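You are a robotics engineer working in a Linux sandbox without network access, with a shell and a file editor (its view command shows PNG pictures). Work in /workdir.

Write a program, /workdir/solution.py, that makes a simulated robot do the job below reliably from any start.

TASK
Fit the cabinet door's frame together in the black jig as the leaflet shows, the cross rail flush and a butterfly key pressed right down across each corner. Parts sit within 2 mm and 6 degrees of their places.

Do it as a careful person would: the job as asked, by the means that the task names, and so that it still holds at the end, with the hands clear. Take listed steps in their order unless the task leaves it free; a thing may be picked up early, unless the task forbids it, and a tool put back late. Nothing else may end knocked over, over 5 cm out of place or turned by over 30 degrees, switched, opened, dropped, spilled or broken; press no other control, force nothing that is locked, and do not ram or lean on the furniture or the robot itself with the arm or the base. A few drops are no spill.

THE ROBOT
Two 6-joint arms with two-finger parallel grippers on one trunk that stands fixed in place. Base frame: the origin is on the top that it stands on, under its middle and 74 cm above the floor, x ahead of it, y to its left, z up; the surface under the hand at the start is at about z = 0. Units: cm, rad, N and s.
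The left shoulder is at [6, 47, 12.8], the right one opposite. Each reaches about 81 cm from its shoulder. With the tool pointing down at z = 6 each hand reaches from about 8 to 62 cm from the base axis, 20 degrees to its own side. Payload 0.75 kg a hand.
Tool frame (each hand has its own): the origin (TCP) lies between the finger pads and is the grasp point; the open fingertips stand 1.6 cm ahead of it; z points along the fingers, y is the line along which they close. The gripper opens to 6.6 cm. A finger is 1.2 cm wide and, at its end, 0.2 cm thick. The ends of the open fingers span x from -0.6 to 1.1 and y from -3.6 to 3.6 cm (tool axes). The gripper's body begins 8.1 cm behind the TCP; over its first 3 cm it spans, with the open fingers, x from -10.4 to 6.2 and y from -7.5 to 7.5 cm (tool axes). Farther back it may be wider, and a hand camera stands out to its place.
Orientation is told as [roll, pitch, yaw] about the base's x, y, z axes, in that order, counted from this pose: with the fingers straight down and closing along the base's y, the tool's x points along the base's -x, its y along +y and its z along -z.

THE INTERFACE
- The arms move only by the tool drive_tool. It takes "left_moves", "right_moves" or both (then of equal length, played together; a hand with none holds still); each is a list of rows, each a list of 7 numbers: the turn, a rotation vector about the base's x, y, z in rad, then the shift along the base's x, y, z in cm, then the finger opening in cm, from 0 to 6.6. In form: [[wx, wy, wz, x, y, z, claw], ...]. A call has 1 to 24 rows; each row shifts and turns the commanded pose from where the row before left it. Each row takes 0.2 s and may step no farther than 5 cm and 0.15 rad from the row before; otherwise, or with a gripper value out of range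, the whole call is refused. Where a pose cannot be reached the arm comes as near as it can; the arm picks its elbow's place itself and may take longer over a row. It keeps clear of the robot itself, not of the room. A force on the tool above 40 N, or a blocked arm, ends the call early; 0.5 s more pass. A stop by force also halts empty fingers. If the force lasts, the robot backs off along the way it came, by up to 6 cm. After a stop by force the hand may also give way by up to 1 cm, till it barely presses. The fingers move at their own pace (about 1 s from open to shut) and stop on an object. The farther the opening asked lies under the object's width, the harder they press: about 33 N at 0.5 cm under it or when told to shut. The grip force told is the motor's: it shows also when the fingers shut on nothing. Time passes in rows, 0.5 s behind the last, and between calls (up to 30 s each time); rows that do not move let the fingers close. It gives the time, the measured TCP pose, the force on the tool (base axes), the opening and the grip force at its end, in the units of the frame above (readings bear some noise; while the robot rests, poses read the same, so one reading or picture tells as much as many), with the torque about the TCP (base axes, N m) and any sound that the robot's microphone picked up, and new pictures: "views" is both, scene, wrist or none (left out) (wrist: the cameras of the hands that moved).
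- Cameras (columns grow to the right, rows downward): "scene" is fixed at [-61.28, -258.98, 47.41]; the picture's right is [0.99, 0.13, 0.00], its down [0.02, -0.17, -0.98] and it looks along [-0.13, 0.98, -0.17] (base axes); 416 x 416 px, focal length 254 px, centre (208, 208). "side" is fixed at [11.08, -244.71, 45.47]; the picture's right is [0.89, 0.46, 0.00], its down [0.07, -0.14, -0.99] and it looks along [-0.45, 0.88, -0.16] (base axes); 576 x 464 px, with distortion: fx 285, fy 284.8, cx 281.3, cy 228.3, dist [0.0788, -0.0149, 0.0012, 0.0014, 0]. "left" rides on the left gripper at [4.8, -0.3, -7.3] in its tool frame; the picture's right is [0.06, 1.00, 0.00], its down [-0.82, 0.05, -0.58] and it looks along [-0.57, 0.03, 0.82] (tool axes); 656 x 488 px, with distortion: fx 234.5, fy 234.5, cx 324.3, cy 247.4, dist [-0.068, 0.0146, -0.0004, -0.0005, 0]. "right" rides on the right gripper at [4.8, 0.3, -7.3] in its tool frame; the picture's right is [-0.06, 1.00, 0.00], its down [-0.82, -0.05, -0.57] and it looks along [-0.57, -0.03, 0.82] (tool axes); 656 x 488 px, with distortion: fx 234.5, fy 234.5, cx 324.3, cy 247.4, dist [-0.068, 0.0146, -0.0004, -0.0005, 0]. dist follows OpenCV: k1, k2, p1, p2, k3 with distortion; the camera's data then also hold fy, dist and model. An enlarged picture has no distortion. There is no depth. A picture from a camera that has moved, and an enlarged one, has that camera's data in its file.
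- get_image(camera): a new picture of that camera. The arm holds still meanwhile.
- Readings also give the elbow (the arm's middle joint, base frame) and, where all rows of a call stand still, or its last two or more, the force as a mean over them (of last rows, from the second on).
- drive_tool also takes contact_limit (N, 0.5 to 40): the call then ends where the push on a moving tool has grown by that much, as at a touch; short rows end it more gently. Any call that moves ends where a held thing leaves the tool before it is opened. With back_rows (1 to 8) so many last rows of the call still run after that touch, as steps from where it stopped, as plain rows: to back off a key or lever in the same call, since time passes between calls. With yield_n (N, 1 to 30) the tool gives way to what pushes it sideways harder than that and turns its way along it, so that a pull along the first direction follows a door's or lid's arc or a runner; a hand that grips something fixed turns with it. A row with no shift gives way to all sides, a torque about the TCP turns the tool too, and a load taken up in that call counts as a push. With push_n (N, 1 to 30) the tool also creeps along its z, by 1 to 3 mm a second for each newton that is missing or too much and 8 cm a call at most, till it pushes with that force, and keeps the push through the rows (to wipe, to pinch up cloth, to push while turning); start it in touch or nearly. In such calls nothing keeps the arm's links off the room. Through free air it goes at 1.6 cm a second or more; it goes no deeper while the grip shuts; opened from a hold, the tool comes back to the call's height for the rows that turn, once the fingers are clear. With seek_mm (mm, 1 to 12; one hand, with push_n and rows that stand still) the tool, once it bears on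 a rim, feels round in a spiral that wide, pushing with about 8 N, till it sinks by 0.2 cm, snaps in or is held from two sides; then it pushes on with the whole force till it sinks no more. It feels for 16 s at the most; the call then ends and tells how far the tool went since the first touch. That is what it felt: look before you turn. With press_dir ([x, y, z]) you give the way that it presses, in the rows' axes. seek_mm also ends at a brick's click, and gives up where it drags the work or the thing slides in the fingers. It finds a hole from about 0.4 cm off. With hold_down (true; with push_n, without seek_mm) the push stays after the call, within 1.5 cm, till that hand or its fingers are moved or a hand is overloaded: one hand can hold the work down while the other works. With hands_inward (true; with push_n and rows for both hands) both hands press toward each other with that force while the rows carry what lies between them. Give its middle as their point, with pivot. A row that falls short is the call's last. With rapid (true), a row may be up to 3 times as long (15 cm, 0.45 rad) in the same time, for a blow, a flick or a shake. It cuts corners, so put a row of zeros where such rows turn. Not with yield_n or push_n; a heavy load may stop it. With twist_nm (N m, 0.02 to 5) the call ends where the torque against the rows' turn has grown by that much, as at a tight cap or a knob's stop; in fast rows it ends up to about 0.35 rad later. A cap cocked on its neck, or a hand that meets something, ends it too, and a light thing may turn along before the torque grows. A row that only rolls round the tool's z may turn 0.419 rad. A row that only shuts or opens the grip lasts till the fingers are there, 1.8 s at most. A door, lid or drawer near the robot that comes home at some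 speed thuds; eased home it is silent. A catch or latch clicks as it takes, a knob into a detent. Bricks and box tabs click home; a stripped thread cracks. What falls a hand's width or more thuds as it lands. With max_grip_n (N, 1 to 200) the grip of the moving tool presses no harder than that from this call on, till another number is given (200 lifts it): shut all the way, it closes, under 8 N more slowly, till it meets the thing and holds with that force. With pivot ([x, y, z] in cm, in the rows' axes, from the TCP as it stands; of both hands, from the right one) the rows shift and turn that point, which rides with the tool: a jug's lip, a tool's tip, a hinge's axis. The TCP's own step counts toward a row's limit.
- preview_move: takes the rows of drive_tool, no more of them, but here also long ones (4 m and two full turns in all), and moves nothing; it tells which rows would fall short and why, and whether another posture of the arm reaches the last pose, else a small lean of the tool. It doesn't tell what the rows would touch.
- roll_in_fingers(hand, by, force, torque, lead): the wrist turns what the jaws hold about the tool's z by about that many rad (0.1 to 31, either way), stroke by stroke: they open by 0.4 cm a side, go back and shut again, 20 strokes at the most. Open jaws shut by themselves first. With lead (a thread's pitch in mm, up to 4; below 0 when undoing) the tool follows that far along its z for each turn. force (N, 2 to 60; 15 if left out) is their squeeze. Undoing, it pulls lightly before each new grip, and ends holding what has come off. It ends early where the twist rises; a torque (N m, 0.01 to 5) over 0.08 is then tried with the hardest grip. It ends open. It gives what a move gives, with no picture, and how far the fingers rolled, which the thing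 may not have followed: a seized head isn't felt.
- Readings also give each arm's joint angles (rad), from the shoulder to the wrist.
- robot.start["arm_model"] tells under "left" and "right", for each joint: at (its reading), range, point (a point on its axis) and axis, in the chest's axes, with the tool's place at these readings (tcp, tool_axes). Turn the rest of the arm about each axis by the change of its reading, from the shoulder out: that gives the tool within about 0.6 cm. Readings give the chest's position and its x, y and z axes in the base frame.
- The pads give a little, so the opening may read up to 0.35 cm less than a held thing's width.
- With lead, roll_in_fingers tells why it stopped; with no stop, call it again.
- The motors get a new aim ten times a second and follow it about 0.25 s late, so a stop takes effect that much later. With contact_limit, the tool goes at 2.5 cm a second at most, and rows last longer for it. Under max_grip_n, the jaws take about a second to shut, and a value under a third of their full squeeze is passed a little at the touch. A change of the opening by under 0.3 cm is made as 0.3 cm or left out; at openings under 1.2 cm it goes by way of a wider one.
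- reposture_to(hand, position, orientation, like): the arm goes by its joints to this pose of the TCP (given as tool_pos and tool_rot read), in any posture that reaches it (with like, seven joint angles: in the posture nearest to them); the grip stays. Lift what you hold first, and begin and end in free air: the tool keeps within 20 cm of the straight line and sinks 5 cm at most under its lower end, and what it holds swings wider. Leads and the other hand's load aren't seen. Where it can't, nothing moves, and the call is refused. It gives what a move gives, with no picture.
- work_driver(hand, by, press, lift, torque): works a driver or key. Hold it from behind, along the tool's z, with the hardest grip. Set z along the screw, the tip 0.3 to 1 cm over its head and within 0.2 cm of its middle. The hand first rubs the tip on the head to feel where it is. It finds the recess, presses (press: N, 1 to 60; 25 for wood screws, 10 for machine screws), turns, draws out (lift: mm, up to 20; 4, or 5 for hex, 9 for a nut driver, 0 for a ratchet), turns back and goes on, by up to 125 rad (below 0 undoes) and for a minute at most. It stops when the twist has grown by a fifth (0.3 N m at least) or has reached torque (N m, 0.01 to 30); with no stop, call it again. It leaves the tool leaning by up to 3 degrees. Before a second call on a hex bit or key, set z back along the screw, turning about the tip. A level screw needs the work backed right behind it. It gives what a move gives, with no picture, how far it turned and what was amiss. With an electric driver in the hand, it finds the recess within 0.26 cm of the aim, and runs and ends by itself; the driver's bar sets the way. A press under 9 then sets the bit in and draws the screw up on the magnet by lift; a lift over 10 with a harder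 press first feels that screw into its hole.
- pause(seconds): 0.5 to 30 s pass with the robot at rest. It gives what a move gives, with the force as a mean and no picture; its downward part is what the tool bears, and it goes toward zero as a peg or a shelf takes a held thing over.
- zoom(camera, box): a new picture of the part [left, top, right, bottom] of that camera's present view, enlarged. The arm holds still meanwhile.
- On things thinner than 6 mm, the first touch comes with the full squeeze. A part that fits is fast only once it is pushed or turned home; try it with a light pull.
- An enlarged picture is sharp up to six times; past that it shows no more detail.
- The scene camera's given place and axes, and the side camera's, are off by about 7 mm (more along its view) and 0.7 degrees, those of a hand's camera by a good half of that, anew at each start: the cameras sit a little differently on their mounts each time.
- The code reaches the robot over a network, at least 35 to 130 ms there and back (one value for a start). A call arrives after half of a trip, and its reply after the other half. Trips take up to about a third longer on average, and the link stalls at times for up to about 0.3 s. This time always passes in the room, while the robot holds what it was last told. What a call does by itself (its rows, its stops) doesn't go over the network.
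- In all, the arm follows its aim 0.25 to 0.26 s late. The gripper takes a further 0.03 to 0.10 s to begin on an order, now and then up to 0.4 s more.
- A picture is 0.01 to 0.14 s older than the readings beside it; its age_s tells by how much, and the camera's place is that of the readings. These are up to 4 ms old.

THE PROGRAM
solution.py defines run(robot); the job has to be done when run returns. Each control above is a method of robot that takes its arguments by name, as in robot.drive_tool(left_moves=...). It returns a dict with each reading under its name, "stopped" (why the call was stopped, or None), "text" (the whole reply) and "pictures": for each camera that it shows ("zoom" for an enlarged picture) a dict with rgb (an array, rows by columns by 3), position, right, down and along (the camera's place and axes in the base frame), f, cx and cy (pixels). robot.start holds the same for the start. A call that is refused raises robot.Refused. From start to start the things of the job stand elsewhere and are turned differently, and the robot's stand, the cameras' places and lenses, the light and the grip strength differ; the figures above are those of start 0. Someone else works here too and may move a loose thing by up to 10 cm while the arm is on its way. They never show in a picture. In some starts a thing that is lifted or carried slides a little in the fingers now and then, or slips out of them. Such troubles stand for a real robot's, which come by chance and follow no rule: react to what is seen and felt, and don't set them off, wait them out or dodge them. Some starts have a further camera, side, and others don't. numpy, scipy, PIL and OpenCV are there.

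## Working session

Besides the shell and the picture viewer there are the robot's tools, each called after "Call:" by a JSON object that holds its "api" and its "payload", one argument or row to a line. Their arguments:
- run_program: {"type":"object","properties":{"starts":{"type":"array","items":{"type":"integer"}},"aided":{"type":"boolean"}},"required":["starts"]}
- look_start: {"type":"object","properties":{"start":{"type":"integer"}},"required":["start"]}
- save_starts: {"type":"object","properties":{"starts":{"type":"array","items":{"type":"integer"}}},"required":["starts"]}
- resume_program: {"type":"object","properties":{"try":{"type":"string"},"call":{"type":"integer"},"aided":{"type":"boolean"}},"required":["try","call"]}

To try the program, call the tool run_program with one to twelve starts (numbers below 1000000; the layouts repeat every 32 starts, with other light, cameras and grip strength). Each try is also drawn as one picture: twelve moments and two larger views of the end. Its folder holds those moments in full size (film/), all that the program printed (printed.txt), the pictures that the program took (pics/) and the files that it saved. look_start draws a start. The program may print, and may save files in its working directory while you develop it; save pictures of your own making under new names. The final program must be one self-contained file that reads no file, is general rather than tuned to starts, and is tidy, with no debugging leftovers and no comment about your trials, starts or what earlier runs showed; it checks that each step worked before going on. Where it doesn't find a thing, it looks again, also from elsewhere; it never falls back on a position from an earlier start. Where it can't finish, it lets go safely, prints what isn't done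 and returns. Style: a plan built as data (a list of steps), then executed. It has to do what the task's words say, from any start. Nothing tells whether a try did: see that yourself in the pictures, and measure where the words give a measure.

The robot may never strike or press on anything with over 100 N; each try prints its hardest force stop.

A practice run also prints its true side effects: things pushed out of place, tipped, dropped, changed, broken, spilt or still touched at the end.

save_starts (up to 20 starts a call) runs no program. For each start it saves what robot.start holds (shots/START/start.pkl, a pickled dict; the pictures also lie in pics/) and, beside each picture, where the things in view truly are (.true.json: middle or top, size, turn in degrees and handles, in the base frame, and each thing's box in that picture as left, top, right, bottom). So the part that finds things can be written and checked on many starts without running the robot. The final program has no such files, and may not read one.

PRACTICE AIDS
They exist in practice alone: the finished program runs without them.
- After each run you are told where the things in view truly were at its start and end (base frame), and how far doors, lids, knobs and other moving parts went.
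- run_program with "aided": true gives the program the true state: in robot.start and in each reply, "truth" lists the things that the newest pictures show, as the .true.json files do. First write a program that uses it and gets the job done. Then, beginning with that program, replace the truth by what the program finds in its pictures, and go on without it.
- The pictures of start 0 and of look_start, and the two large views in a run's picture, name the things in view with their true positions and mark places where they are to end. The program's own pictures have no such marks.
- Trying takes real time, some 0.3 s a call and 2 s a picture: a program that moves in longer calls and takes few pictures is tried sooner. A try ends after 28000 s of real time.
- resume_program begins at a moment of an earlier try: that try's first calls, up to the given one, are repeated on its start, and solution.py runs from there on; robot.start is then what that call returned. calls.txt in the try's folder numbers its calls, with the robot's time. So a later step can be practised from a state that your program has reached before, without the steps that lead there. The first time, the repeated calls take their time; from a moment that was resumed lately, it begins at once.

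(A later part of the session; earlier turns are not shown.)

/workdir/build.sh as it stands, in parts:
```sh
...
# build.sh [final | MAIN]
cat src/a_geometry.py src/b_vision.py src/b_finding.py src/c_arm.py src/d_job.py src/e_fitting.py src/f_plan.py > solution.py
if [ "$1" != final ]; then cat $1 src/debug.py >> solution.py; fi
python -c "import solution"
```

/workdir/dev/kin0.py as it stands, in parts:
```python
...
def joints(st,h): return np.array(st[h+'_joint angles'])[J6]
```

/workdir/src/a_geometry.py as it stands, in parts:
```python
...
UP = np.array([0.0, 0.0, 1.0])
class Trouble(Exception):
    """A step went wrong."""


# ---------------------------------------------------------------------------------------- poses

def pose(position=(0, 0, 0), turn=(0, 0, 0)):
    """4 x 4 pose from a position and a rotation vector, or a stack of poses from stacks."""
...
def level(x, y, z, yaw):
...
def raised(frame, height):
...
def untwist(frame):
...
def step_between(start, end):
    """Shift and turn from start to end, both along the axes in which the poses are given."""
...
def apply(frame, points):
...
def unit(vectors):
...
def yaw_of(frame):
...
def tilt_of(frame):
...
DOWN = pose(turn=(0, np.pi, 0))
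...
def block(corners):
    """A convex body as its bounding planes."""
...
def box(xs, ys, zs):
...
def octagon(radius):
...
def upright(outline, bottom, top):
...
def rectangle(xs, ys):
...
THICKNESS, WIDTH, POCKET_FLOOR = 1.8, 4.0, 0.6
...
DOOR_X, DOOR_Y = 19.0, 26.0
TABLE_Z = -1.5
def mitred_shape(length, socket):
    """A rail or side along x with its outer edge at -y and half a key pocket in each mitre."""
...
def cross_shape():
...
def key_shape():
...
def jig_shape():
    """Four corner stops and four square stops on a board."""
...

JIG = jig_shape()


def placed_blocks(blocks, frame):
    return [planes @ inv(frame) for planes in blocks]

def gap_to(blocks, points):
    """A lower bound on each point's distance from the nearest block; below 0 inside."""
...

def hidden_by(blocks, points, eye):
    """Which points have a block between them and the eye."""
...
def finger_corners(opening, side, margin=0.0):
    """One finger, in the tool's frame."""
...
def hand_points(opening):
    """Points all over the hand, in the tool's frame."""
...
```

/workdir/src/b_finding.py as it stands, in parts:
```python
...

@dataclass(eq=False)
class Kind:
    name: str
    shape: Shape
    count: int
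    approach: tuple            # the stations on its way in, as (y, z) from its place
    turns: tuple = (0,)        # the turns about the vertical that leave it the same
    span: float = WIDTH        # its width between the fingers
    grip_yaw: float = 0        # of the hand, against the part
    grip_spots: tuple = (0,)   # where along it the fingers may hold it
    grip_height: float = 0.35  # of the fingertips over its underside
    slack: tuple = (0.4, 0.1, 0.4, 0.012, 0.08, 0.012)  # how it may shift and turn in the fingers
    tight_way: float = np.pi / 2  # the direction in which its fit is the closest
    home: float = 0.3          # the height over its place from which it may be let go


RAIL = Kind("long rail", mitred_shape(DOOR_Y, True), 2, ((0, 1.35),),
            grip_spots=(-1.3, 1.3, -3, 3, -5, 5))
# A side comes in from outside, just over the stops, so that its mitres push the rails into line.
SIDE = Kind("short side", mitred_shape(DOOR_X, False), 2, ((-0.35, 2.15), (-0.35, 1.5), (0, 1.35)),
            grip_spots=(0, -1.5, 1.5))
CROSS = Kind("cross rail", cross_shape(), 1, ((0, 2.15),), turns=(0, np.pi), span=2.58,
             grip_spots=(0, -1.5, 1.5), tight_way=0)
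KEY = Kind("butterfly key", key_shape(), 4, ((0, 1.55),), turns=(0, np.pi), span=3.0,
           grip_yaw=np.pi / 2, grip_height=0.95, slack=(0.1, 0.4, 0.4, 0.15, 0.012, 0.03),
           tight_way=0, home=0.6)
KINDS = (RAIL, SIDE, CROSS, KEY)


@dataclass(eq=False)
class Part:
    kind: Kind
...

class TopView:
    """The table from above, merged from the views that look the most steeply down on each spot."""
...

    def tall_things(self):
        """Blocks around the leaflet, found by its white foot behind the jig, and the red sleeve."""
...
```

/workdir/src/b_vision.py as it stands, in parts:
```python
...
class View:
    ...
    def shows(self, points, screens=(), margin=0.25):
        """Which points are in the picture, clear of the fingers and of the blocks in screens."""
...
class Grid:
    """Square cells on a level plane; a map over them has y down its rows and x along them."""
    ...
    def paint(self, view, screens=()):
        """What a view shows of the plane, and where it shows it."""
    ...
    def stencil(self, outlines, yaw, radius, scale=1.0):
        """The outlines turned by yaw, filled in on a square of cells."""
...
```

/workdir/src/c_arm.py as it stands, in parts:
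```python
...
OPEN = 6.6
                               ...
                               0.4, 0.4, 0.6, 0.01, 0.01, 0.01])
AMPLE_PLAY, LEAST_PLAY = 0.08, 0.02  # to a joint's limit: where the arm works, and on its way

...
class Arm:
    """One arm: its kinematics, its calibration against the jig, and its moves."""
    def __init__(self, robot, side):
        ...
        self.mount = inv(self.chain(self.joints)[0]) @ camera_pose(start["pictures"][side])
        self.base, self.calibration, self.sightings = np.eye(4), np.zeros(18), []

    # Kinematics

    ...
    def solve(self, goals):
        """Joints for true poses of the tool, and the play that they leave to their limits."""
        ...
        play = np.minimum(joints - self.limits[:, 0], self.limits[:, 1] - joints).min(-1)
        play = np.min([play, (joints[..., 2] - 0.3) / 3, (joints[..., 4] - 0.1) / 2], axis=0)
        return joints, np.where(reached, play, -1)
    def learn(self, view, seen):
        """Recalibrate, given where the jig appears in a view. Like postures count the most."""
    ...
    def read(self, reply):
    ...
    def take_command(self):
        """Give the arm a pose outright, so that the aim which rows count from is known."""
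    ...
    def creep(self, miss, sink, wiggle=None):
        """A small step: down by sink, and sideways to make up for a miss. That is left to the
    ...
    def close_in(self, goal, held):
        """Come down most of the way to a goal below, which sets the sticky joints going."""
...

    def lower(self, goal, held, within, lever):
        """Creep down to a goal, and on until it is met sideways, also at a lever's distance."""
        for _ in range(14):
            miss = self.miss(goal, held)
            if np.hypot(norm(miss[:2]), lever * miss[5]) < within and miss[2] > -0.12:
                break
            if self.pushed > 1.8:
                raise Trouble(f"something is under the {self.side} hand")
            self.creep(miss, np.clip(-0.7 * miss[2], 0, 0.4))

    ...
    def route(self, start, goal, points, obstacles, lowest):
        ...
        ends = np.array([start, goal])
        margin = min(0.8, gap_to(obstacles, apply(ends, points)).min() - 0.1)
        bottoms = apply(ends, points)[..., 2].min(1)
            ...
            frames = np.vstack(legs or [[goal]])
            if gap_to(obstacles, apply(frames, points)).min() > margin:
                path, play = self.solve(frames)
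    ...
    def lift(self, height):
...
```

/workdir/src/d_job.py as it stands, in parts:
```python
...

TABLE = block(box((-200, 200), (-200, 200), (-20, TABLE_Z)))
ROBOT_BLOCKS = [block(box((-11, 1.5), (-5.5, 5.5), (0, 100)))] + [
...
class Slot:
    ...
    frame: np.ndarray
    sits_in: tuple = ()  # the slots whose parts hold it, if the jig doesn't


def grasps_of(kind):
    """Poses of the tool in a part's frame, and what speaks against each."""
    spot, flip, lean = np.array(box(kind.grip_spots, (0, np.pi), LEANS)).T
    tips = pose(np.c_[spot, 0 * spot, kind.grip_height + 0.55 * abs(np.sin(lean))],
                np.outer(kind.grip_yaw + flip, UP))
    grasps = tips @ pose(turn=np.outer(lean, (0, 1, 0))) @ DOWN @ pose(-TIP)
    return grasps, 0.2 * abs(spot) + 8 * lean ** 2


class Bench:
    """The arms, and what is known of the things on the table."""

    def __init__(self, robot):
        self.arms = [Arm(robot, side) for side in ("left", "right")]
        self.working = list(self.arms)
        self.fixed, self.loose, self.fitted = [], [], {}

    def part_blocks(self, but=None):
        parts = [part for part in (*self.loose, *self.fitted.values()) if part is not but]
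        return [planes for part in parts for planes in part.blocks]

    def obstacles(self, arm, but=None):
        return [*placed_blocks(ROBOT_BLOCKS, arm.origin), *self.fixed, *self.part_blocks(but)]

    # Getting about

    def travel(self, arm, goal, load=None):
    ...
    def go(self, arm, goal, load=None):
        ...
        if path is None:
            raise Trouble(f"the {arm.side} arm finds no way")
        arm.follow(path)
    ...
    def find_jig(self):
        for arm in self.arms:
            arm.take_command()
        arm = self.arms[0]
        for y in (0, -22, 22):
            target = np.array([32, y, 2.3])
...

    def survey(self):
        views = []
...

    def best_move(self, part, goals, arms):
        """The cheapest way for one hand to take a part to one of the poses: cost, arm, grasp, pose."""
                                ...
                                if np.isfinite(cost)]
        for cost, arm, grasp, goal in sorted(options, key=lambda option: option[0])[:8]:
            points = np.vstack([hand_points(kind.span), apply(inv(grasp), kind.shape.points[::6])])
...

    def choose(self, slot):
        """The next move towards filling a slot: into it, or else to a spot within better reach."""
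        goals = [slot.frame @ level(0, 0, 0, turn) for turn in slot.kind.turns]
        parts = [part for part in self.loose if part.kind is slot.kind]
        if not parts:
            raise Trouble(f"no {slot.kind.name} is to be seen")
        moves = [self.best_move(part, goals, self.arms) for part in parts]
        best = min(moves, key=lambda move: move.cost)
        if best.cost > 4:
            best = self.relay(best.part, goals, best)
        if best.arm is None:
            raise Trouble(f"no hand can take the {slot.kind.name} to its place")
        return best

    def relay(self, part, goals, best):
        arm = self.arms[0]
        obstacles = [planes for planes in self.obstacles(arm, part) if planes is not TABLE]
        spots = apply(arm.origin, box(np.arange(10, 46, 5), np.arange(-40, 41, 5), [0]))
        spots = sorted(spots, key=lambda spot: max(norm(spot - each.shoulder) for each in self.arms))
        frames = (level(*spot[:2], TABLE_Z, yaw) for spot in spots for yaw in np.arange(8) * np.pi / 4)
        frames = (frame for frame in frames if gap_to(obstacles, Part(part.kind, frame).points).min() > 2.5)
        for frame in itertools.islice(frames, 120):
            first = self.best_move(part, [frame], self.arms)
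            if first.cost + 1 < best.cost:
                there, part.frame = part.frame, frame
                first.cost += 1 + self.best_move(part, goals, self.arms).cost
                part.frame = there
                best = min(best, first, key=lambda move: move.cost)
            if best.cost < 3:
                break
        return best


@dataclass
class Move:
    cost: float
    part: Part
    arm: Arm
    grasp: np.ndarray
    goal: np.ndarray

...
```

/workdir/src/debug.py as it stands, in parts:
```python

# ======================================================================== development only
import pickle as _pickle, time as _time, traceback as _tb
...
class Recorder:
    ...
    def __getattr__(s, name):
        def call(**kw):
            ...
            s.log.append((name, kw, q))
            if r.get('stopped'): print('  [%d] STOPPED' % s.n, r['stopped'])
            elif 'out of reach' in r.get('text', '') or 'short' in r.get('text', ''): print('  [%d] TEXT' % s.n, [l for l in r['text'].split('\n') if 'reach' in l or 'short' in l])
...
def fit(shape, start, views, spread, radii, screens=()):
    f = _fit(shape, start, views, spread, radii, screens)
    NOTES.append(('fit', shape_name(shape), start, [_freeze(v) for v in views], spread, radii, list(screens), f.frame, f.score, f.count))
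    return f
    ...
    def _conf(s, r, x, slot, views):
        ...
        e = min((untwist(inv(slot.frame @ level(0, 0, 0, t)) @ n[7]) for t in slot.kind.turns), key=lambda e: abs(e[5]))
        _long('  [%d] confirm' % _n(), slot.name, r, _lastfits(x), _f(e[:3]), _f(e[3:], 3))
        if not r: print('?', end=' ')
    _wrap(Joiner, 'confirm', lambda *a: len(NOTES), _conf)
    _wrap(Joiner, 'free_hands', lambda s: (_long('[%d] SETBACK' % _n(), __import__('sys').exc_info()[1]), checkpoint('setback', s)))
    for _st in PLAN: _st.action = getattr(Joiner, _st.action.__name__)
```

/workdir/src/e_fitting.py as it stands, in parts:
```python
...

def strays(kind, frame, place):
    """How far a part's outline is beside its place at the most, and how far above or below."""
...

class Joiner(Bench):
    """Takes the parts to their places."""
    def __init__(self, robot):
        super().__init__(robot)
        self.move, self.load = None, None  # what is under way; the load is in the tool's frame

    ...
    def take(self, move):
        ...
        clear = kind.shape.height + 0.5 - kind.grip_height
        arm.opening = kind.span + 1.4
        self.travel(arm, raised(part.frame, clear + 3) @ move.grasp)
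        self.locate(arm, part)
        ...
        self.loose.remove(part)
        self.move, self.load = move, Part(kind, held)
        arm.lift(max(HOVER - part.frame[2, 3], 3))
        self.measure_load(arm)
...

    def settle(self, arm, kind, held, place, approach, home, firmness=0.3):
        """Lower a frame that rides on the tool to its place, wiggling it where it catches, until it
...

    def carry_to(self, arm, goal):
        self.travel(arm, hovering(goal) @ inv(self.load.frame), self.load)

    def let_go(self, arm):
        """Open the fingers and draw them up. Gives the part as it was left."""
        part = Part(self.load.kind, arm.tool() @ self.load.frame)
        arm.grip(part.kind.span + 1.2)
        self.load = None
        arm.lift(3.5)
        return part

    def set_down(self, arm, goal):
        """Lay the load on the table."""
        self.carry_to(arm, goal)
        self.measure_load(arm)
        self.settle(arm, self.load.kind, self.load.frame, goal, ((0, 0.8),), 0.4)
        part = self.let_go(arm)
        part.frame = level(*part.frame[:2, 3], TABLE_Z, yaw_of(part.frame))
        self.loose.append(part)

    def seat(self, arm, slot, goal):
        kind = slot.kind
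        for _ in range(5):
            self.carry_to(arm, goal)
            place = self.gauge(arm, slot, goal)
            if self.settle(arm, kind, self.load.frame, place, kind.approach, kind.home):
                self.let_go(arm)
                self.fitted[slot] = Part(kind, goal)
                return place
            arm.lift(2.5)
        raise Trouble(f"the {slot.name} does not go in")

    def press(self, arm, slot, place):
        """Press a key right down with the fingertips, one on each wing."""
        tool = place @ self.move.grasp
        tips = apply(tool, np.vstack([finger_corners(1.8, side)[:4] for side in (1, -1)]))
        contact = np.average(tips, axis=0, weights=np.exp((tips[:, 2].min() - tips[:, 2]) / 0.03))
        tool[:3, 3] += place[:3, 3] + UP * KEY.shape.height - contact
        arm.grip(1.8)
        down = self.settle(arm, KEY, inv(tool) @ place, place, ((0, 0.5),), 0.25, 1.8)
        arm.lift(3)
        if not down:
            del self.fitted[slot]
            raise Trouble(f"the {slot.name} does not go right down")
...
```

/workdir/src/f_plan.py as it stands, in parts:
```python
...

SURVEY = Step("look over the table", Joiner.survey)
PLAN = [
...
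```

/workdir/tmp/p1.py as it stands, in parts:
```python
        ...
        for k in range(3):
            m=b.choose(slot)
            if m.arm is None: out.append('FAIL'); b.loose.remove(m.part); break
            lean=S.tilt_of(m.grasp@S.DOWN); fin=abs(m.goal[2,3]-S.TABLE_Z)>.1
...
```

```bash
cd /workdir && python - <<'E'
def edit(p, *pairs):
    s=open(p).read()
    for a,b in pairs:
        assert s.count(a)==1,(p,a,s.count(a)); s=s.replace(a,b)
    open(p,'w').write(s)
def between(p,a,b,new):
    s=open(p).read(); i=s.index(a); j=s.index(b,i) if b else len(s); open(p,'w').write(s[:i]+new+s[j:])
between('src/a_geometry.py','def gap_to','def hidden_by','''def gaps_to(blocks, points):
    """For each block, a lower bound on each point's distance from it; below 0 inside."""
    gaps = [(points @ planes[:, :3].T + planes[:, 3]).max(-1) for planes in blocks]
    return np.reshape(gaps, (len(blocks), *points.shape[:-1]))


def gap_to(blocks, points):
    return gaps_to(blocks, points).min(0, initial=np.inf)


''')
edit('src/a_geometry.py',('\n\n\n\nTIP','\n\nTIP'))
edit('src/c_arm.py',
 ('(joints[..., 2] - 0.3) / 3','(joints[..., 2] - 0.4) / 3'),
 ('AMPLE_PLAY, LEAST_PLAY = 0.08, 0.02','AMPLE_PLAY, LEAST_PLAY = 0.07, 0.02'),
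 ("margin = min(0.8, gap_to(obstacles, apply(ends, points)).min() - 0.1)","margins = np.minimum(0.8, gaps_to(obstacles, apply(ends, points)).min((1, 2)) - 0.1)"),
 ("if gap_to(obstacles, apply(frames, points)).min() > margin:","if all(gaps_to(obstacles, apply(frames, points)).min((1, 2)) > margins):"),
 ("if self.pushed > 1.8:","if self.pushed > 2.4:"),
 ("""        self.base, self.calibration, self.sightings = np.eye(4), np.zeros(18), []
""","""        self.base, self.calibration, self.sightings = np.eye(4), np.zeros(18), []
        self.mishaps = []  # poses of the tool at which something went wrong
"""),
 ('''    def lower(self, goal, held, within, lever):
        """Creep down to a goal, and on until it is met sideways, also at a lever's distance."""
''','''    def lower(self, goal, held, within, lever):
        """Creep down to a goal, or to a touch just above it, and on until it is met sideways, also
        at a lever's distance."""
'''),
 ("""            if np.hypot(norm(miss[:2]), lever * miss[5]) < within and miss[2] > -0.12:
                break
""","""            down = -miss[2] < (0.12 if self.pushed < 1.3 else 0.5)
            if down and np.hypot(norm(miss[:2]), lever * miss[5]) < within:
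                break
"""),
 ("self.creep(miss, np.clip(-0.7 * miss[2], 0, 0.4))","self.creep(miss, 0 if down else min(-0.7 * miss[2], 0.4))"))

between('src/b_finding.py','@dataclass(eq=False)\nclass Kind','@dataclass(eq=False)\nclass Part','''@dataclass(eq=False)
class Kind:
    name: str
    shape: Shape
    count: int
    approach: tuple            # the stations on its way in, as (y, z) from its place
    turns: tuple = (0,)        # the turns about the vertical that leave it the same
    span: float = WIDTH        # its width between the fingers
    grip_yaw: float = 0        # of the hand, against the part
    grip_spots: tuple = (0,)   # where along it the fingers may hold it
    grip_height: float = 0.45  # of the fingertips over its underside
    slack: tuple = (0.4, 0.1, 0.4, 0.012, 0.08, 0.012)  # how it may shift and turn in the fingers
    tight_way: float = np.pi / 2  # the direction in which its fit is the closest
    home: float = 0.18         # the height over its place from which it may be let go
    falls: tuple = tuple(box([0], (0, 0.1, -0.1, 0.22, -0.22), [0]))  # its turns after a fall


RAIL = Kind("long rail", mitred_shape(DOOR_Y, True), 2, ((0, 1.35),),
            grip_spots=(-1.3, 1.3, -3, 3, -5, 5))
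# A side comes in from outside, just over the stops, so that its mitres push the rails into line.
SIDE = Kind("short side", mitred_shape(DOOR_X, False), 2, ((-0.35, 2.15), (-0.35, 1.5), (0, 1.35)),
            grip_spots=(0, -1.5, 1.5, -3, 3))
CROSS = Kind("cross rail", cross_shape(), 1, ((0, 2.15),), turns=(0, np.pi), span=2.58,
             grip_spots=(0, -1.5, 1.5, -3, 3), tight_way=0)
KEY = Kind("butterfly key", key_shape(), 4, ((0, 1.55),), turns=(0, np.pi), span=3.0,
           grip_yaw=np.pi / 2, grip_height=1.1, slack=(0.1, 0.4, 0.4, 0.15, 0.012, 0.03),
           tight_way=0, home=0.7, falls=tuple(box((0, 0.5, -0.5), (0, 0.4, -0.4), (0, 0.4, -0.4))))
KINDS = (RAIL, SIDE, CROSS, KEY)


''')
between('src/b_finding.py','class TopView:','    def tall_things','''def distinct(parts):
    """The parts without those that overlap an earlier one."""
    kept = []
    for part in parts:
        taken = [planes for other in kept for planes in other.blocks]
        if (gap_to(taken, part.points) < 0.2).mean() < 0.4:
            kept.append(part)
    return kept


class TopView:
    """The table from above, merged from the views that look the most steeply down on each spot."""

    def __init__(self, views, low, high):
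        self.grid, self.views = Grid(low, high, TABLE_Z + THICKNESS, 0.2), views
        total, weights = 0, 1e-9
        for view in views:
            colours, shown = self.grid.paint(view)
            weight = (shown * unit(view.eye - self.grid.points)[..., 2] ** 12)[..., None]
            total, weights = total + colours * weight, weights + weight
        shown = weights[..., 0] > 1e-4
        bare = shown & (gap_to([OVER_JIG], self.grid.points) > 1)
        colours = total / weights
        colours[~shown] = usual = np.median(colours[bare], axis=0)
        table = cv2.medianBlur(np.where(bare[..., None], colours, usual).astype(np.uint8), 101)
        red, green, blue = np.log((colours + 10) / (table + 10.0)).astype(np.float32).transpose(2, 0, 1)
        self.light = (red + green + blue) / 3
        self.red = 2 * red - green - blue
        self.white = np.log(colours.min(2) + 10).astype(np.float32)

    def spots(self, likeness, outlines, yaws, least):
        """Scores and poses, best first, at which outlines enclose a patch of high likeness."""
        radius = norm(np.vstack(outlines), axis=1).max() + 1.5
        best, turns = np.zeros((2, *likeness.shape))
        for yaw in yaws:
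            inside = self.grid.stencil(outlines, yaw, radius)
            around = cv2.dilate(inside, np.ones((9, 9))) - inside
            scores = cv2.filter2D(likeness, -1, inside / inside.sum() - around / around.sum(),
                                  borderType=cv2.BORDER_CONSTANT)
            turns, best = np.where(scores > best, yaw, turns), np.maximum(scores, best)
        while best.max() > least:
            cell = np.unravel_index(best.argmax(), best.shape)
            yield best[cell], level(*self.grid.points[cell][:2], TABLE_Z, turns[cell])
            best[norm(self.grid.points - self.grid.points[cell], axis=2) < 2.5] = 0

    def spots_of(self, kind, least, scale=1.0, doubtful=False):
        """Where the wood and the outline of a kind show. doubtful cells count neither way."""
        if kind.shape.pale:
            likeness = np.where(doubtful, np.float32(0.4), np.clip(self.light / 0.3, 0, 1))
        else:
            likeness = np.clip(self.red / 0.3, 0, 1) * (self.light < 0.05) * (self.red < 0.6)
        yaws = np.arange(0, 2 * np.pi / len(kind.turns), 0.08 if kind.shape.pale else 0.12)
        return self.spots(likeness, [scale * top for top in kind.shape.tops], yaws, least)

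    def flat_parts(self, barred):
        """The parts that lie flat on the table outside the barred blocks, the surest first."""
        candidates = []
        for kind in KINDS:
            spots = (spot for spot in self.spots_of(kind, 0.4) if gap_to(barred, spot[1][:3, 3] + UP) > 0)
            for score, frame in itertools.islice(spots, 8):
                points = Part(kind, frame).points[::5]
                view = max(self.views, key=lambda view: (
                    view.shows(points) * unit(view.eye - points)[:, 2] ** 2).sum())
                seen = fit(kind.shape, frame, [view], (1, 1, 0.1, 0.01, 0.01, 0.1), (0.8, 0.5, 0.3, 0.2))
                if seen.score > 0.65 and score * seen.score > 0.44:
                    candidates.append((score * seen.score, Part(kind, seen.frame)))
        return [part for _, part in sorted(candidates, key=lambda candidate: -candidate[0])]

    def fallen_parts(self, kind, views, known):
        """The parts of a kind that lie in any way, on the table or on the known things, as views
        from different sides show them; the surest first."""
        eye, shape, candidates = self.views[0].eye, kind.shape, []
        screens = [*JIG.blocks, *(planes for part in known for planes in part.blocks)]
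        solid = [TABLE, *JIG.blocks, *placed_blocks(screens, pose(UP * (POCKET_FLOOR - THICKNESS)))]
        doubtful = hidden_by(screens, self.grid.points.reshape(-1, 3), eye).reshape(self.light.shape)
        for _, spot in itertools.islice(self.spots_of(kind, 0.2, 1.06, doubtful), 8):
            sight = spot[:3, 3] + THICKNESS * UP - eye
            for top, fall in itertools.product((0.3, 1.5, 2.7, 3.8), kind.falls):
                start = (level(*(eye + sight * (top - eye[2]) / sight[2]), yaw_of(spot))
                         @ pose(turn=fall) @ pose(-shape.height * UP))
                seen = fit(shape, start, views, (1, 1, 1, 0.2, 0.2, 0.2), (1, 0.7, 0.5), screens)
                if seen.score > 0.6:
                    seen = fit(shape, seen.frame, views, (1, 1, 1, 0.2, 0.2, 0.2), (0.3, 0.2, 0.2), screens)
                    part = Part(kind, seen.frame)
                    if (seen.score > 0.7 and seen.count > 0.5 * len(shape.points)
                            and gap_to(solid, part.points).min() > -0.3):
                        candidates.append((seen.score, part))
        return [part for _, part in sorted(candidates, key=lambda candidate: -candidate[0])]

''')
edit('src/a_geometry.py',('JIG = jig_shape()\n','''JIG = jig_shape()
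OVER_JIG = upright(rectangle((-11.35, 11.35), (-14.85, 14.85)), TABLE_Z, 5)
TABLE = upright(rectangle((-200, 200), (-200, 200)), -20, TABLE_Z)
'''))

between('src/d_job.py','TABLE = block','@dataclass(eq=False)\nclass Slot','''# The room that the robot keeps its arms out of, in the base frame: around its post and shoulders.
ROBOT_BLOCKS = [block(box((-13, 4), (-8, 8), (0, 100)))] + [
    upright(octagon(radius) + (6, y), 0, height)
    for y in (47, -47) for radius, height in ((13, 3), (11.5, 24))]
LEANS = (0, 0.15, -0.15, 0.3, -0.3, 0.45, -0.45, 0.6, -0.6)
HOVER = 4.2  # of the lowest point of hand or load, while the camera measures


''')
between('src/d_job.py','class Bench:','    # Getting about','''class Bench:
    """The arms, and what is known of the things on the table."""

    def __init__(self, robot):
        self.arms = [Arm(robot, side) for side in ("left", "right")]
        self.working = list(self.arms)
        self.fixed, self.loose, self.fitted = [], [], {}
        self.handled, self.surveys = None, 0

    def part_blocks(self, but=None):
        parts = [part for part in (*self.loose, *self.fitted.values()) if part is not but]
        return [planes for part in parts for planes in part.blocks]

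    def obstacles(self, arm, but=None):
        return [*placed_blocks(ROBOT_BLOCKS, arm.origin), *self.fixed, *self.part_blocks(but)]

''')
edit('src/d_job.py',('''        for arm in self.arms:
            arm.take_command()
        arm = self.arms[0]
        for y in''','''        arm = self.arms[0]
        for y in'''))
between('src/d_job.py','    def survey(self):','    def best_move','''    def pair_of_views(self, arm, target, distance, yaw):
        """A steep view and a slanting one. Where they show the jig, it recalibrates the arm."""
        views = []
        for lean in (0, 0.8):
            views.append(self.look_at(arm, target, distance, (0, 0, yaw), lean))
            seen = fit(JIG, np.eye(4), views[-1:], (0.3, 0.3, 0.3, 0.01, 0.01, 0.01),
                       (0.8, 0.5, 0.3, 0.2, 0.1), self.part_blocks())
            if seen.score > 0.6 and seen.count > 100:
                arm.learn(views[-1], seen)
        return views

    def survey(self):
        """Find the loose parts, each time from other angles."""
        views, yaw = [], (0, 0.6, -0.6)[self.surveys % 3]
        self.surveys += 1
        for arm in self.arms:
            if len(arm.sightings) < 4:
                self.calibrate(arm)
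            for x, y in ((49, 8), (29, 8), (10, 12), (10, 28), (29, 33), (49, 33), (49, 60), (29, 60),
                         (10, 66)):
                target = apply(arm.origin, (x, y * np.sign(arm.pivots[1, 1]), 0))[0]
                turn = (0, 0.3, 0) if x < 15 else (0, 0, yaw)
                views.append(self.look_at(arm, target, 31, turn))
        corners = apply(self.arms[0].origin, box((-4, 70), (-78, 60), [0]))
        top = TopView(views, corners.min(0), corners.max(0))
        self.fixed = [TABLE, *JIG.blocks, *top.tall_things()]
        self.loose = []
        self.note(top.flat_parts([OVER_JIG, *self.fixed]))
        if self.handled:
            self.search(self.handled.kind, self.handled.frame[:3, 3], yaw)
        for kind in KINDS:
            if sum(part.kind is kind for part in self.loose) < self.wanted(kind):
                self.search(kind, np.zeros(3), yaw + 0.3)

    def search(self, kind, spot, yaw):
        """Look closely around a spot, for parts that lie tilted or on top of something."""
        arm = min(self.arms, key=lambda arm: norm(arm.shoulder - spot))
        views = self.pair_of_views(arm, (spot[0] - 2, spot[1], 1), 24, yaw)
        known = [*self.fitted.values(), *(part for part in self.loose if part.kind is not kind)]
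        self.note(TopView(views[:1], spot - 24, spot + 24).fallen_parts(kind, views, known))

    def note(self, found):
        """Take in newly found parts, which come before those known already."""
        parts = distinct([*self.fitted.values(), *found, *self.loose])
        parts = [part for part in parts if part not in self.fitted.values()]
        self.loose = [part for kind in KINDS
                      for part in [part for part in parts if part.kind is kind][:self.wanted(kind)]]

    def wanted(self, kind):
        return kind.count - sum(slot.kind is kind for slot in self.fitted)

    # Choosing

    def grasp_costs(self, arm, grasps, frame, opening, but=None):
        """What speaks against each grasp of a part that lies at frame; infinite if it can't be."""
        tools = raised(frame @ grasps, np.array([[0], [HOVER - frame[2, 3]]]))
        play, points = arm.solve(tools)[1].min(0), apply(tools, hand_points(opening))
        # Heights are kept more surely than places, so room above a thing counts fivefold.
        things = [planes * np.where(planes[:, 2:3] > 0.9, 5, 1)
                  for planes in (*self.fixed, *self.part_blocks(but))]
        gap = gap_to(things, points).min((0, 2))
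        intrusion = -gap_to(placed_blocks(ROBOT_BLOCKS, arm.origin), points).min((0, 2))
        costs = (4 * tilt_of(tools[0] @ DOWN) ** 2 + 10 * np.maximum(0.22 - play, 0)
                 + 3 * np.maximum(0.7 - gap, 0) + np.maximum(intrusion, 0))
        for mishap in arm.mishaps:
            costs += 2 * np.exp(-norm(step_between(tools[0], mishap) / (4, 4, 8, 0.3, 0.3, 0.3), axis=1))
        return np.where((play > AMPLE_PLAY) & (gap > 0.2) & (intrusion < 3), costs, np.inf)

''')
between('src/d_job.py','    def best_move','        for cost, arm, grasp, goal in sorted','''    def best_move(self, part, goals):
        """The cheapest way for one hand to take a part to one of the poses."""
        kind, options = part.kind, []
        grasps, drawbacks = grasps_of(kind)
        for arm in self.arms:
            taking = drawbacks + self.grasp_costs(arm, grasps, part.frame, kind.span + 1.4, part)
            usable = np.isfinite(taking)
            for goal in goals if usable.any() else ():
                released = raised(goal, kind.home - 0.1)
                costs = taking[usable] + self.grasp_costs(arm, grasps[usable], released, kind.span + 1, part)
                options += [(cost, arm, grasp, goal) for cost, grasp in zip(costs, grasps[usable])
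                            if np.isfinite(cost)]
''')
edit('src/d_job.py',("0.2 * abs(spot) + 8 * lean ** 2","0.2 * abs(spot)"))
between('src/d_job.py','    def choose','@dataclass\nclass Move','''    def choose(self, slot):
        """The next move towards filling a slot: into it, or else to a spot within better reach.
        A part that lies on something else goes first."""
        parts = [part for part in self.loose if part.kind is slot.kind]
        parts = [part for part in parts if part.frame[2, 3] > TABLE_Z + 0.4] or parts
        if not parts:
            raise Trouble(f"no {slot.kind.name} is to be seen")
        best = min((self.best_move(part, slot.places) for part in parts), key=lambda move: move.cost)
        if best.cost > 3.5:
            best = self.relay(best, slot)
        if best.arm is None:
            raise Trouble(f"no hand can take the {slot.kind.name} to its place")
        return best

    def free_spots(self, part, near):
        """Poses in which a part can lie clear on the table, in the order of their distance from
        the farthest of the points near."""
        arm = self.arms[0]
        obstacles = [planes for planes in self.obstacles(arm, part) if planes is not TABLE]
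        spots = apply(arm.origin, box(np.arange(15, 51, 5), np.arange(-55, 56, 5), [0]))
        for spot in sorted(spots, key=lambda spot: norm(spot - near, axis=1).max()):
            for yaw in np.arange(4 * (3 - len(part.kind.turns))) * np.pi / 4:
                frame = level(*spot[:2], TABLE_Z, yaw)
                if gap_to(obstacles, Part(part.kind, frame).points).min() > 2:
                    yield frame

    def relay(self, best, slot):
        part = best.part
        for frame in itertools.islice(self.free_spots(part, [arm.shoulder for arm in self.arms]), 150):
            first = self.best_move(part, [frame])
            if first.cost + 1 < best.cost:
                there, part.frame = part.frame, frame
                first.cost += 1 + self.best_move(part, slot.places).cost
                part.frame = there
                best = min(best, first, key=lambda move: move.cost)
            if best.cost < 2.5:
                break
        return best


''')
edit('src/d_job.py',('''    sits_in: tuple = ()  # the slots whose parts hold it, if the jig doesn't
''','''    sits_in: tuple = ()  # the slots whose parts hold it, if the jig doesn't

    @property
    def places(self):
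        return [self.frame @ level(0, 0, 0, turn) for turn in self.kind.turns]

    def has_at(self, frame):
        """Whether a part of its kind is in place at frame, as far as a camera can tell."""
        points = self.kind.shape.points
        errors = apply(frame, points) - apply(np.array(self.places), points)
        return (np.maximum(norm(errors[..., :2], axis=2), abs(errors[..., 2])).max(1) < 0.32).any()
'''))

between('src/e_fitting.py','def strays','class Joiner','')
between('src/e_fitting.py','    def settle','    def carry_to','''    def settle(self, arm, kind, held, place, approach, home):
        """Lower a frame that rides on the tool to its place, wiggling it where it catches. Tells
        whether it has come to bear within home of it."""
        lever = 0.7 * kind.shape.points[:, 0].max()
        stations = [place @ pose((0, y, z)) for y, z in approach]
        arm.close_in(stations[0], held)
        for station in stations:
            arm.lower(station, held, 0.08 if station is stations[-1] else 0.15, lever)
        arm.pushed, stalls = min(arm.pushed, 0.2), 0
        for _ in range(32):
            miss = arm.miss(place, held)
            low = -miss[2] < home + 0.008 * stalls
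            if low and arm.pushed > 0.3:
                return True
            if -miss[2] < approach[-1][1] - 0.65:
                arm.trim /= 2
            if low or arm.pushed < 0.4:
                arm.creep(miss, 0.25)
            elif stalls < 16:
                way = yaw_of(place) + kind.tight_way + 1.2 * (stalls - stalls // 3)
                wiggle = np.array([np.cos(way), np.sin(way), 0, 0, 0, 0])
                if stalls % 3 == 2:
                    wiggle = np.array([0, 0, 0, 0, 0, 1 / max(lever, 4)])
                arm.creep(miss, 0.15 * (arm.pushed < 1.5), min(0.25 + 0.04 * stalls, 0.6) * wiggle)
                stalls += 1
            else:
                break
        return False

''')
between('src/e_fitting.py','    def let_go',None,'''    def let_go(self, arm):
        """Open the fingers and draw them up."""
        self.handled.frame = arm.tool() @ self.load.frame
        arm.grip(self.load.kind.span + 1.2)
        self.load = None
        arm.lift(3.5)

    def set_down(self, arm, goal):
        """Lay the load on the table."""
        self.carry_to(arm, goal)
        self.measure_load(arm)
        self.settle(arm, self.load.kind, self.load.frame, goal, ((0, 0.8),), 0.3)
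        self.let_go(arm)
        part = self.handled
        part.frame = level(*part.frame[:2, 3], TABLE_Z, yaw_of(part.frame))
        self.loose.append(part)

    def seat(self, arm, slot, goal):
        kind = slot.kind
        for _ in range(4):
            self.carry_to(arm, goal)
            place = self.gauge(arm, slot, goal)
            if self.settle(arm, kind, self.load.frame, place, kind.approach, kind.home):
                self.let_go(arm)
                self.fitted[slot] = Part(kind, goal)
                return place
            arm.lift(2.5)
        raise Trouble(f"the {slot.name} does not go in")

    def press(self, arm, place, grasp):
        """Press a key right down with the fingertips, one on each wing."""
        tool = place @ grasp
        tips = apply(tool, np.vstack([finger_corners(1.8, side)[:4] for side in (1, -1)]))
        contact = np.average(tips, axis=0, weights=np.exp((tips[:, 2].min() - tips[:, 2]) / 0.03))
        tool[:3, 3] += place[:3, 3] + UP * KEY.shape.height - contact
        held = inv(tool) @ place
        arm.grip(1.8)
        arm.close_in(raised(place, 0.8), held)
        arm.lower(raised(place, 0.8), held, 0.2, 1)
        for _ in range(10):
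            if arm.pushed < 2.2:
                arm.creep(arm.miss(place, held), 0.5)
        arm.lift(3)

    # Checking

    def inspect(self, arm, slots):
        """Measure the fitted parts anew, and strike out those of slots that are not in place."""
        arm.opening = OPEN
        for yaw in (0, 0.7, -0.7):
            views = self.pair_of_views(arm, (-3, 0, 1), 21, yaw)
            confirmed = [slot for slot in self.fitted if self.confirm(slot, views)]
            slots = [slot for slot in slots if slot not in confirmed]
            if not slots:
                return
        for slot in slots:
            self.handled = self.fitted.pop(slot)
        raise Trouble(f"the {slots[-1].name} is not in its place")

    def confirm(self, slot, views):
        part, shape = self.fitted[slot], slot.kind.shape
        if min(view.shows(part.points[shape.on_top]).mean() for view in views) < 0.5:
            return False
        near, far = (fit(shape, part.frame, views, (0.2, 0.2, 0.4, 0.04, 0.04, 0.02), radii,
                         [*JIG.blocks, *self.part_blocks(part)])
                     for radii in ((0.3, 0.2, 0.1), (1.2, 0.8, 0.5, 0.3, 0.2, 0.1)))
        seen = far if far.score > near.score + 0.05 else near
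        if seen.score < 0.6 or not slot.has_at(seen.frame):
            return False
        part.frame = level(*seen.frame[:2, 3], slot.frame[2, 3], yaw_of(seen.frame))
        return True

    # Steps

    def install(self, slot):
        for part in self.loose:
            if part.kind is slot.kind and slot.has_at(part.frame):
                self.loose.remove(part)
                self.fitted[slot] = part
                return self.inspect(self.working[0], [slot])
        for _ in range(3):
            move = self.choose(slot)
            self.take(move)
            if move.goal[2, 3] > TABLE_Z:
                place = self.seat(move.arm, slot, move.goal)
                if slot.kind is KEY:
                    self.press(move.arm, place, move.grasp)
                return self.inspect(move.arm, [slot])
            self.set_down(move.arm, move.goal)
        raise Trouble(f"the {slot.kind.name} stays out of reach")

    def check_all(self):
        self.inspect(self.working[0], list(self.fitted))

    def free_hands(self):
        """Lay down what is held, open the fingers and raise them."""
        for arm in self.working:
            arm.mishaps.append(arm.tool())
            arm.take_command()
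            if self.load:
                self.handled.frame = arm.tool() @ self.load.frame
                if self.holds(arm, self.load.kind):
                    self.put_away(arm)
            self.load = None
            arm.grip(max(arm.opening, min(arm.width + 1.2, OPEN)))
            arm.lift(np.clip(10 - arm.tool()[2, 3], 0, 6))
            arm.opening = OPEN

    def put_away(self, arm):
        """Lay the load on a free spot of the table, or failing that on whatever is under it."""
        part, grasps = self.handled, inv(self.load.frame)[None]
        arm.lift(2)
        for frame in self.free_spots(part, [part.frame[:3, 3], arm.shoulder]):
            if self.grasp_costs(arm, grasps, frame, part.kind.span + 1.2)[0] < 2.5:
                with contextlib.suppress(NoWay):
                    return self.set_down(arm, frame)
        for _ in range(60):
            if arm.pushed < 1.8:
                arm.creep(np.zeros(6), 0.5)
        self.let_go(arm)

    def clear_hands(self):
        for arm in self.working:
            self.park(arm)
''')
edit('src/e_fitting.py',
 ("self.move, self.load = None, None  # what is under way; the load is in the tool's frame","self.load = None  # the part that is held, in the tool's frame"),
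 ("        self.move, self.load = move, Part(kind, held)\n","        self.load = Part(kind, held)\n"),
 ("        arm.opening = kind.span + 1.4\n","        arm.opening, self.handled = kind.span + 1.4, part\n"))
edit('src/a_geometry.py',('''    """A step went wrong."""
''','''    """A step went wrong."""


class NoWay(Trouble):
    """An arm has not moved, for want of a way."""
'''))
edit('src/d_job.py',('raise Trouble(f"the {arm.side} arm finds no way")','raise NoWay(f"the {arm.side} arm finds no way")'))
between('src/f_plan.py','SURVEY = Step',None,'''FREE_HANDS = Step("free the hands", Joiner.free_hands)
SURVEY = Step("look over the table", Joiner.survey)
CLEAR_HANDS = Step("take the hands clear", Joiner.clear_hands)
PLAN = [
    FREE_HANDS,
    Step("find the jig", Joiner.find_jig),
    SURVEY,
    *(Step(f"fit the {slot.name}", Joiner.install, slot) for slot in SLOTS),
    Step("check the whole frame", Joiner.check_all),
    CLEAR_HANDS,
]
MOST_SETBACKS = 4  # in any one step


def run(robot):
    """Work through the plan. After a setback, free the hands, look again and carry on."""
    joiner, done, setbacks = Joiner(robot), set(), dict.fromkeys(PLAN, 0)

    def to_do():
        return [step for step in PLAN if step not in done and step.slot not in joiner.fitted]

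    while to_do() and setbacks[to_do()[0]] < MOST_SETBACKS:
        step = to_do()[0]
        try:
            if step.slot:
                step.action(joiner, step.slot)
            else:
                step.action(joiner)
                done.add(step)
        except (Trouble, robot.Refused) as trouble:
            print(f"Setback in '{step.name}': {trouble}")
            setbacks[step] += 1
            done -= {FREE_HANDS, SURVEY}
    if not to_do():
        print("The frame is fitted together.")
        return
    print("Not done:", "; ".join(step.name for step in to_do() if step not in (FREE_HANDS, SURVEY)))
    for step in (FREE_HANDS, CLEAR_HANDS):
        with contextlib.suppress(Trouble, robot.Refused):
            step.action(joiner)
''')
edit('src/debug.py',
 ("lambda s: (_long('[%d] SETBACK' % _n(), __import__('sys').exc_info()[1]), checkpoint('setback', s))","lambda s: _n() and checkpoint('setback', s)"),
 ("    for _st in PLAN:","""    _wrap(Bench, 'search', lambda s, *a: (checkpoint('search', (s, *a)), _time.process_time())[1], lambda s, r, x, kind, spot, yaw: _long('  [%d] search' % _n(), kind.name, _f(spot, 0), 'cpu %.0f' % (_time.process_time() - x), ' | '.join(_f(untwist(p.frame)[:3], 1) + ' t%.2f' % tilt_of(p.frame) for p in s.loose if p.kind is kind)))
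    def print(*a, **k):
        import builtins
        if str(a[0]).startswith('Setback'): a = ('[%d] ' % _n() + a[0][:110],); _long(*a)
        builtins.print(*a, **k)
    for _st in PLAN:"""),
 ("if r.get('stopped'): print('  [%d] STOPPED' % s.n, r['stopped'])","if r.get('stopped'): _long('  [%d] STOPPED' % s.n, r['stopped'])"),
 ("if not r: print('?', end=' ')","if not r: print('?' + slot.kind.name[0], end=' ')"),
 ("        _long('  [%d] confirm' % _n(), slot.name, r,","        if not r or slot is list(s.fitted)[-1] or len(s.fitted) == 9: _long('  [%d] confirm' % _n(), slot.name, r,"),
 ("    NOTES.append(('fit',","    if spread[3] != 0.2: NOTES.append(('fit',"),
 ("'b_x' ","") if False else ("# ======================================================================== development only","# ======================================================================== development only"))
edit('tmp/p1.py',("            m=b.choose(slot)\n            if m.arm is None: out.append('FAIL'); b.loose.remove(m.part); break","            try: m=b.choose(slot)\n            except S.Trouble: out.append('FAIL'); b.loose.remove([p for p in b.loose if p.kind is slot.kind][0]); break"))
E
./build.sh && (python tmp/p1.py $(seq 0 15) > tmp/o1.txt & python tmp/p1.py $(seq 16 31) > tmp/o2.txt; wait; cat tmp/o1.txt tmp/o2.txt); rm -f long.txt state_*
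```

```text
0 [37. -3.] 5s sander 6.7 L2.0// L0.4/ ~R1.0 L0.0 R0.0 L1.5// R2.8/// R2.1// R0.0 R0.7//
1 [31.  0.] 5s sander 9.0 L0.5/ L0.3 ~R1.0 L0.0 R0.0 L0.0 R2.7/// R2.6/// R0.0 R0.2/
2 [ 36. -25.] 5s sander 8.8 R0.3 R0.3 R0.0 R0.0 ~L1.0 R0.0 R0.0 R0.0 R0.0 R1.6///
3 [31.  0.] 4s sander 5.8 L0.5/ L0.3 ~R1.0 L0.0 R0.0 L0.0 R2.7/// R2.6/// R1.6/// none
4 [36. -5.] 3s sander 4.7 L2.2// L0.4/ R2.3// R0.0 L1.9// R2.3/// R1.2/ R0.0 R0.0
5 [36. -5.] 3s sander 9.0 L2.2// L0.4/ R2.3// R0.0 L1.9// R2.3/// R1.2/ R0.0 R0.7//
6 [ 36. -15.] 6s sander 9.0 R3.1// L2.4// R0.0 R0.0 ~L1.0 R0.0 R0.5/ R0.0 R0.0 R2.4///
7 [36. -5.] 3s sander 6.9 L2.1// L0.4/ R2.4// R0.0 L1.8// R2.3/// R1.2/ R0.0 R2.3//
8 [31.  0.] 12s sander 4.4 L0.5/ L0.3 ~R1.0 L0.0 R0.0 L1.3// R2.7/// R2.6/// R2.8/// R4.5///
9 [32. -4.] 3s sander 9.0 L1.2// L0.3 R2.1// R0.0 L1.8/ R1.8/// R1.0/ R0.6 none
10 [36.  0.] 5s sander 4.9 L1.2// L0.3 ~R1.0 L0.0 R0.0 L0.4/ ~R1.0 L0.0 ~R2.4 L0.0 R0.7// none
11 [36. -5.] 3s sander 8.9 L2.2// L0.4/ R2.3// R0.0 L1.9// R2.3/// R1.2/ R0.0 R0.7
12 [27.  1.] 59s sander 9.0 L0.3 L0.3 FAIL R0.0 L0.0 R2.4/// R2.0// none none
13 [31.  0.] 5s sander 3.1 L0.5/ L0.3 ~R1.0 L0.0 R0.0 L0.0 R2.7/// R2.6/// R0.0 R0.2/
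14 [36. -5.] 9s sander 8.1 L2.2// L0.4/ R2.3// R0.0 L1.9// R2.3/// R1.2/ FAIL none
15 [31.  0.] 4s sander 4.1 L0.5/ L0.3 ~R1.0 L0.0 R0.0 L0.0 R2.7/// R2.6/// none none
16 [31.  0.] 3s sander 5.6 L0.5/ L0.3 L0.2/ R0.0 L0.0 R2.7/// R3.0/// R0.0 none
17 [36. -5.] 12s sander 6.5 L2.2// L0.4/ R2.3// R0.0 L1.9// R2.3/// R1.2/ R3.9/// none
18 [36.  0.] 3s sander 6.3 L1.2// L0.3 L0.2/ R0.0 L0.4/ ~R1.0 L0.0 ~R2.1// L0.0 none none
19 [ 36. -10.] 6s sander 9.0 ~L1.6 R0.3 L1.1// R0.6/ R0.0 ~L1.0 R0.0 R1.2// R0.0 R0.0 R0.2/
20 [ 36. -15.] 5s sander 5.6 R1.9// L2.2// R0.0 R0.0 ~L1.0 R0.0 R0.4/ R0.0 R0.0 R0.0
21 [31.  0.] 3s sander 9.0 L0.5/ L0.3 ~R1.1 L0.0 R0.0 L0.0 R2.7/// R2.6/// none none
22 [26. -4.] 4s sander 6.9 L0.7/ L0.3 R1.3/ R0.0 L0.4/ R1.0// R0.3/ R0.0 R0.0
23 [32.  2.] 4s sander 5.6 L0.4/ L0.3 ~R1.0 L0.0 R0.0 L0.0 ~R1.0 L0.0 ~R1.0 L0.0 R0.0 none
24 [36.  0.] 5s sander 5.2 L1.2// L0.3 ~R1.0 L0.0 R0.0 L0.4/ ~R1.0 L0.0 ~R1.0 L0.0 R0.0 R0.0
25 [36. -5.] 3s sander 6.2 L2.2// L0.4/ R2.3// R0.0 L1.9// R2.3/// R1.2/ R0.0 R0.0
26 [31.  0.] 4s sander 3.7 L0.5/ L0.3 ~R1.0 L0.0 R0.0 L0.0 R2.7/// R2.6/// R0.2/ none
27 [36.  0.] 3s sander 9.0 L1.2// L0.3 L0.0 R0.0 L0.4/ ~R1.0 L0.0 ~R2.1/ L0.0 none none
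28 [36.  0.] 5s sander 5.3 L1.2// L0.3 ~R1.0 L0.0 R0.0 L0.4/ ~R1.0 L0.0 ~R1.0 L0.0 R0.0 R1.8//
29 [31.  9.] 31s sander 9.0 L0.3 FAIL ~R1.0 L0.0 R0.0 L0.0 ~R1.0 L0.0 ~R1.0 L0.0 R0.8 none
30 [37. -2.] 37s sander 9.0 L1.8// FAIL ~R1.0 L0.0 R0.0 L1.1/ R3.3//// R2.9/// R0.0 none
31 [30. -7.] 3s sander 4.0 L1.6// L0.4/ R0.8/ R0.0 L1.7// R0.9// R0.2/ R0.0 R0.7//
```

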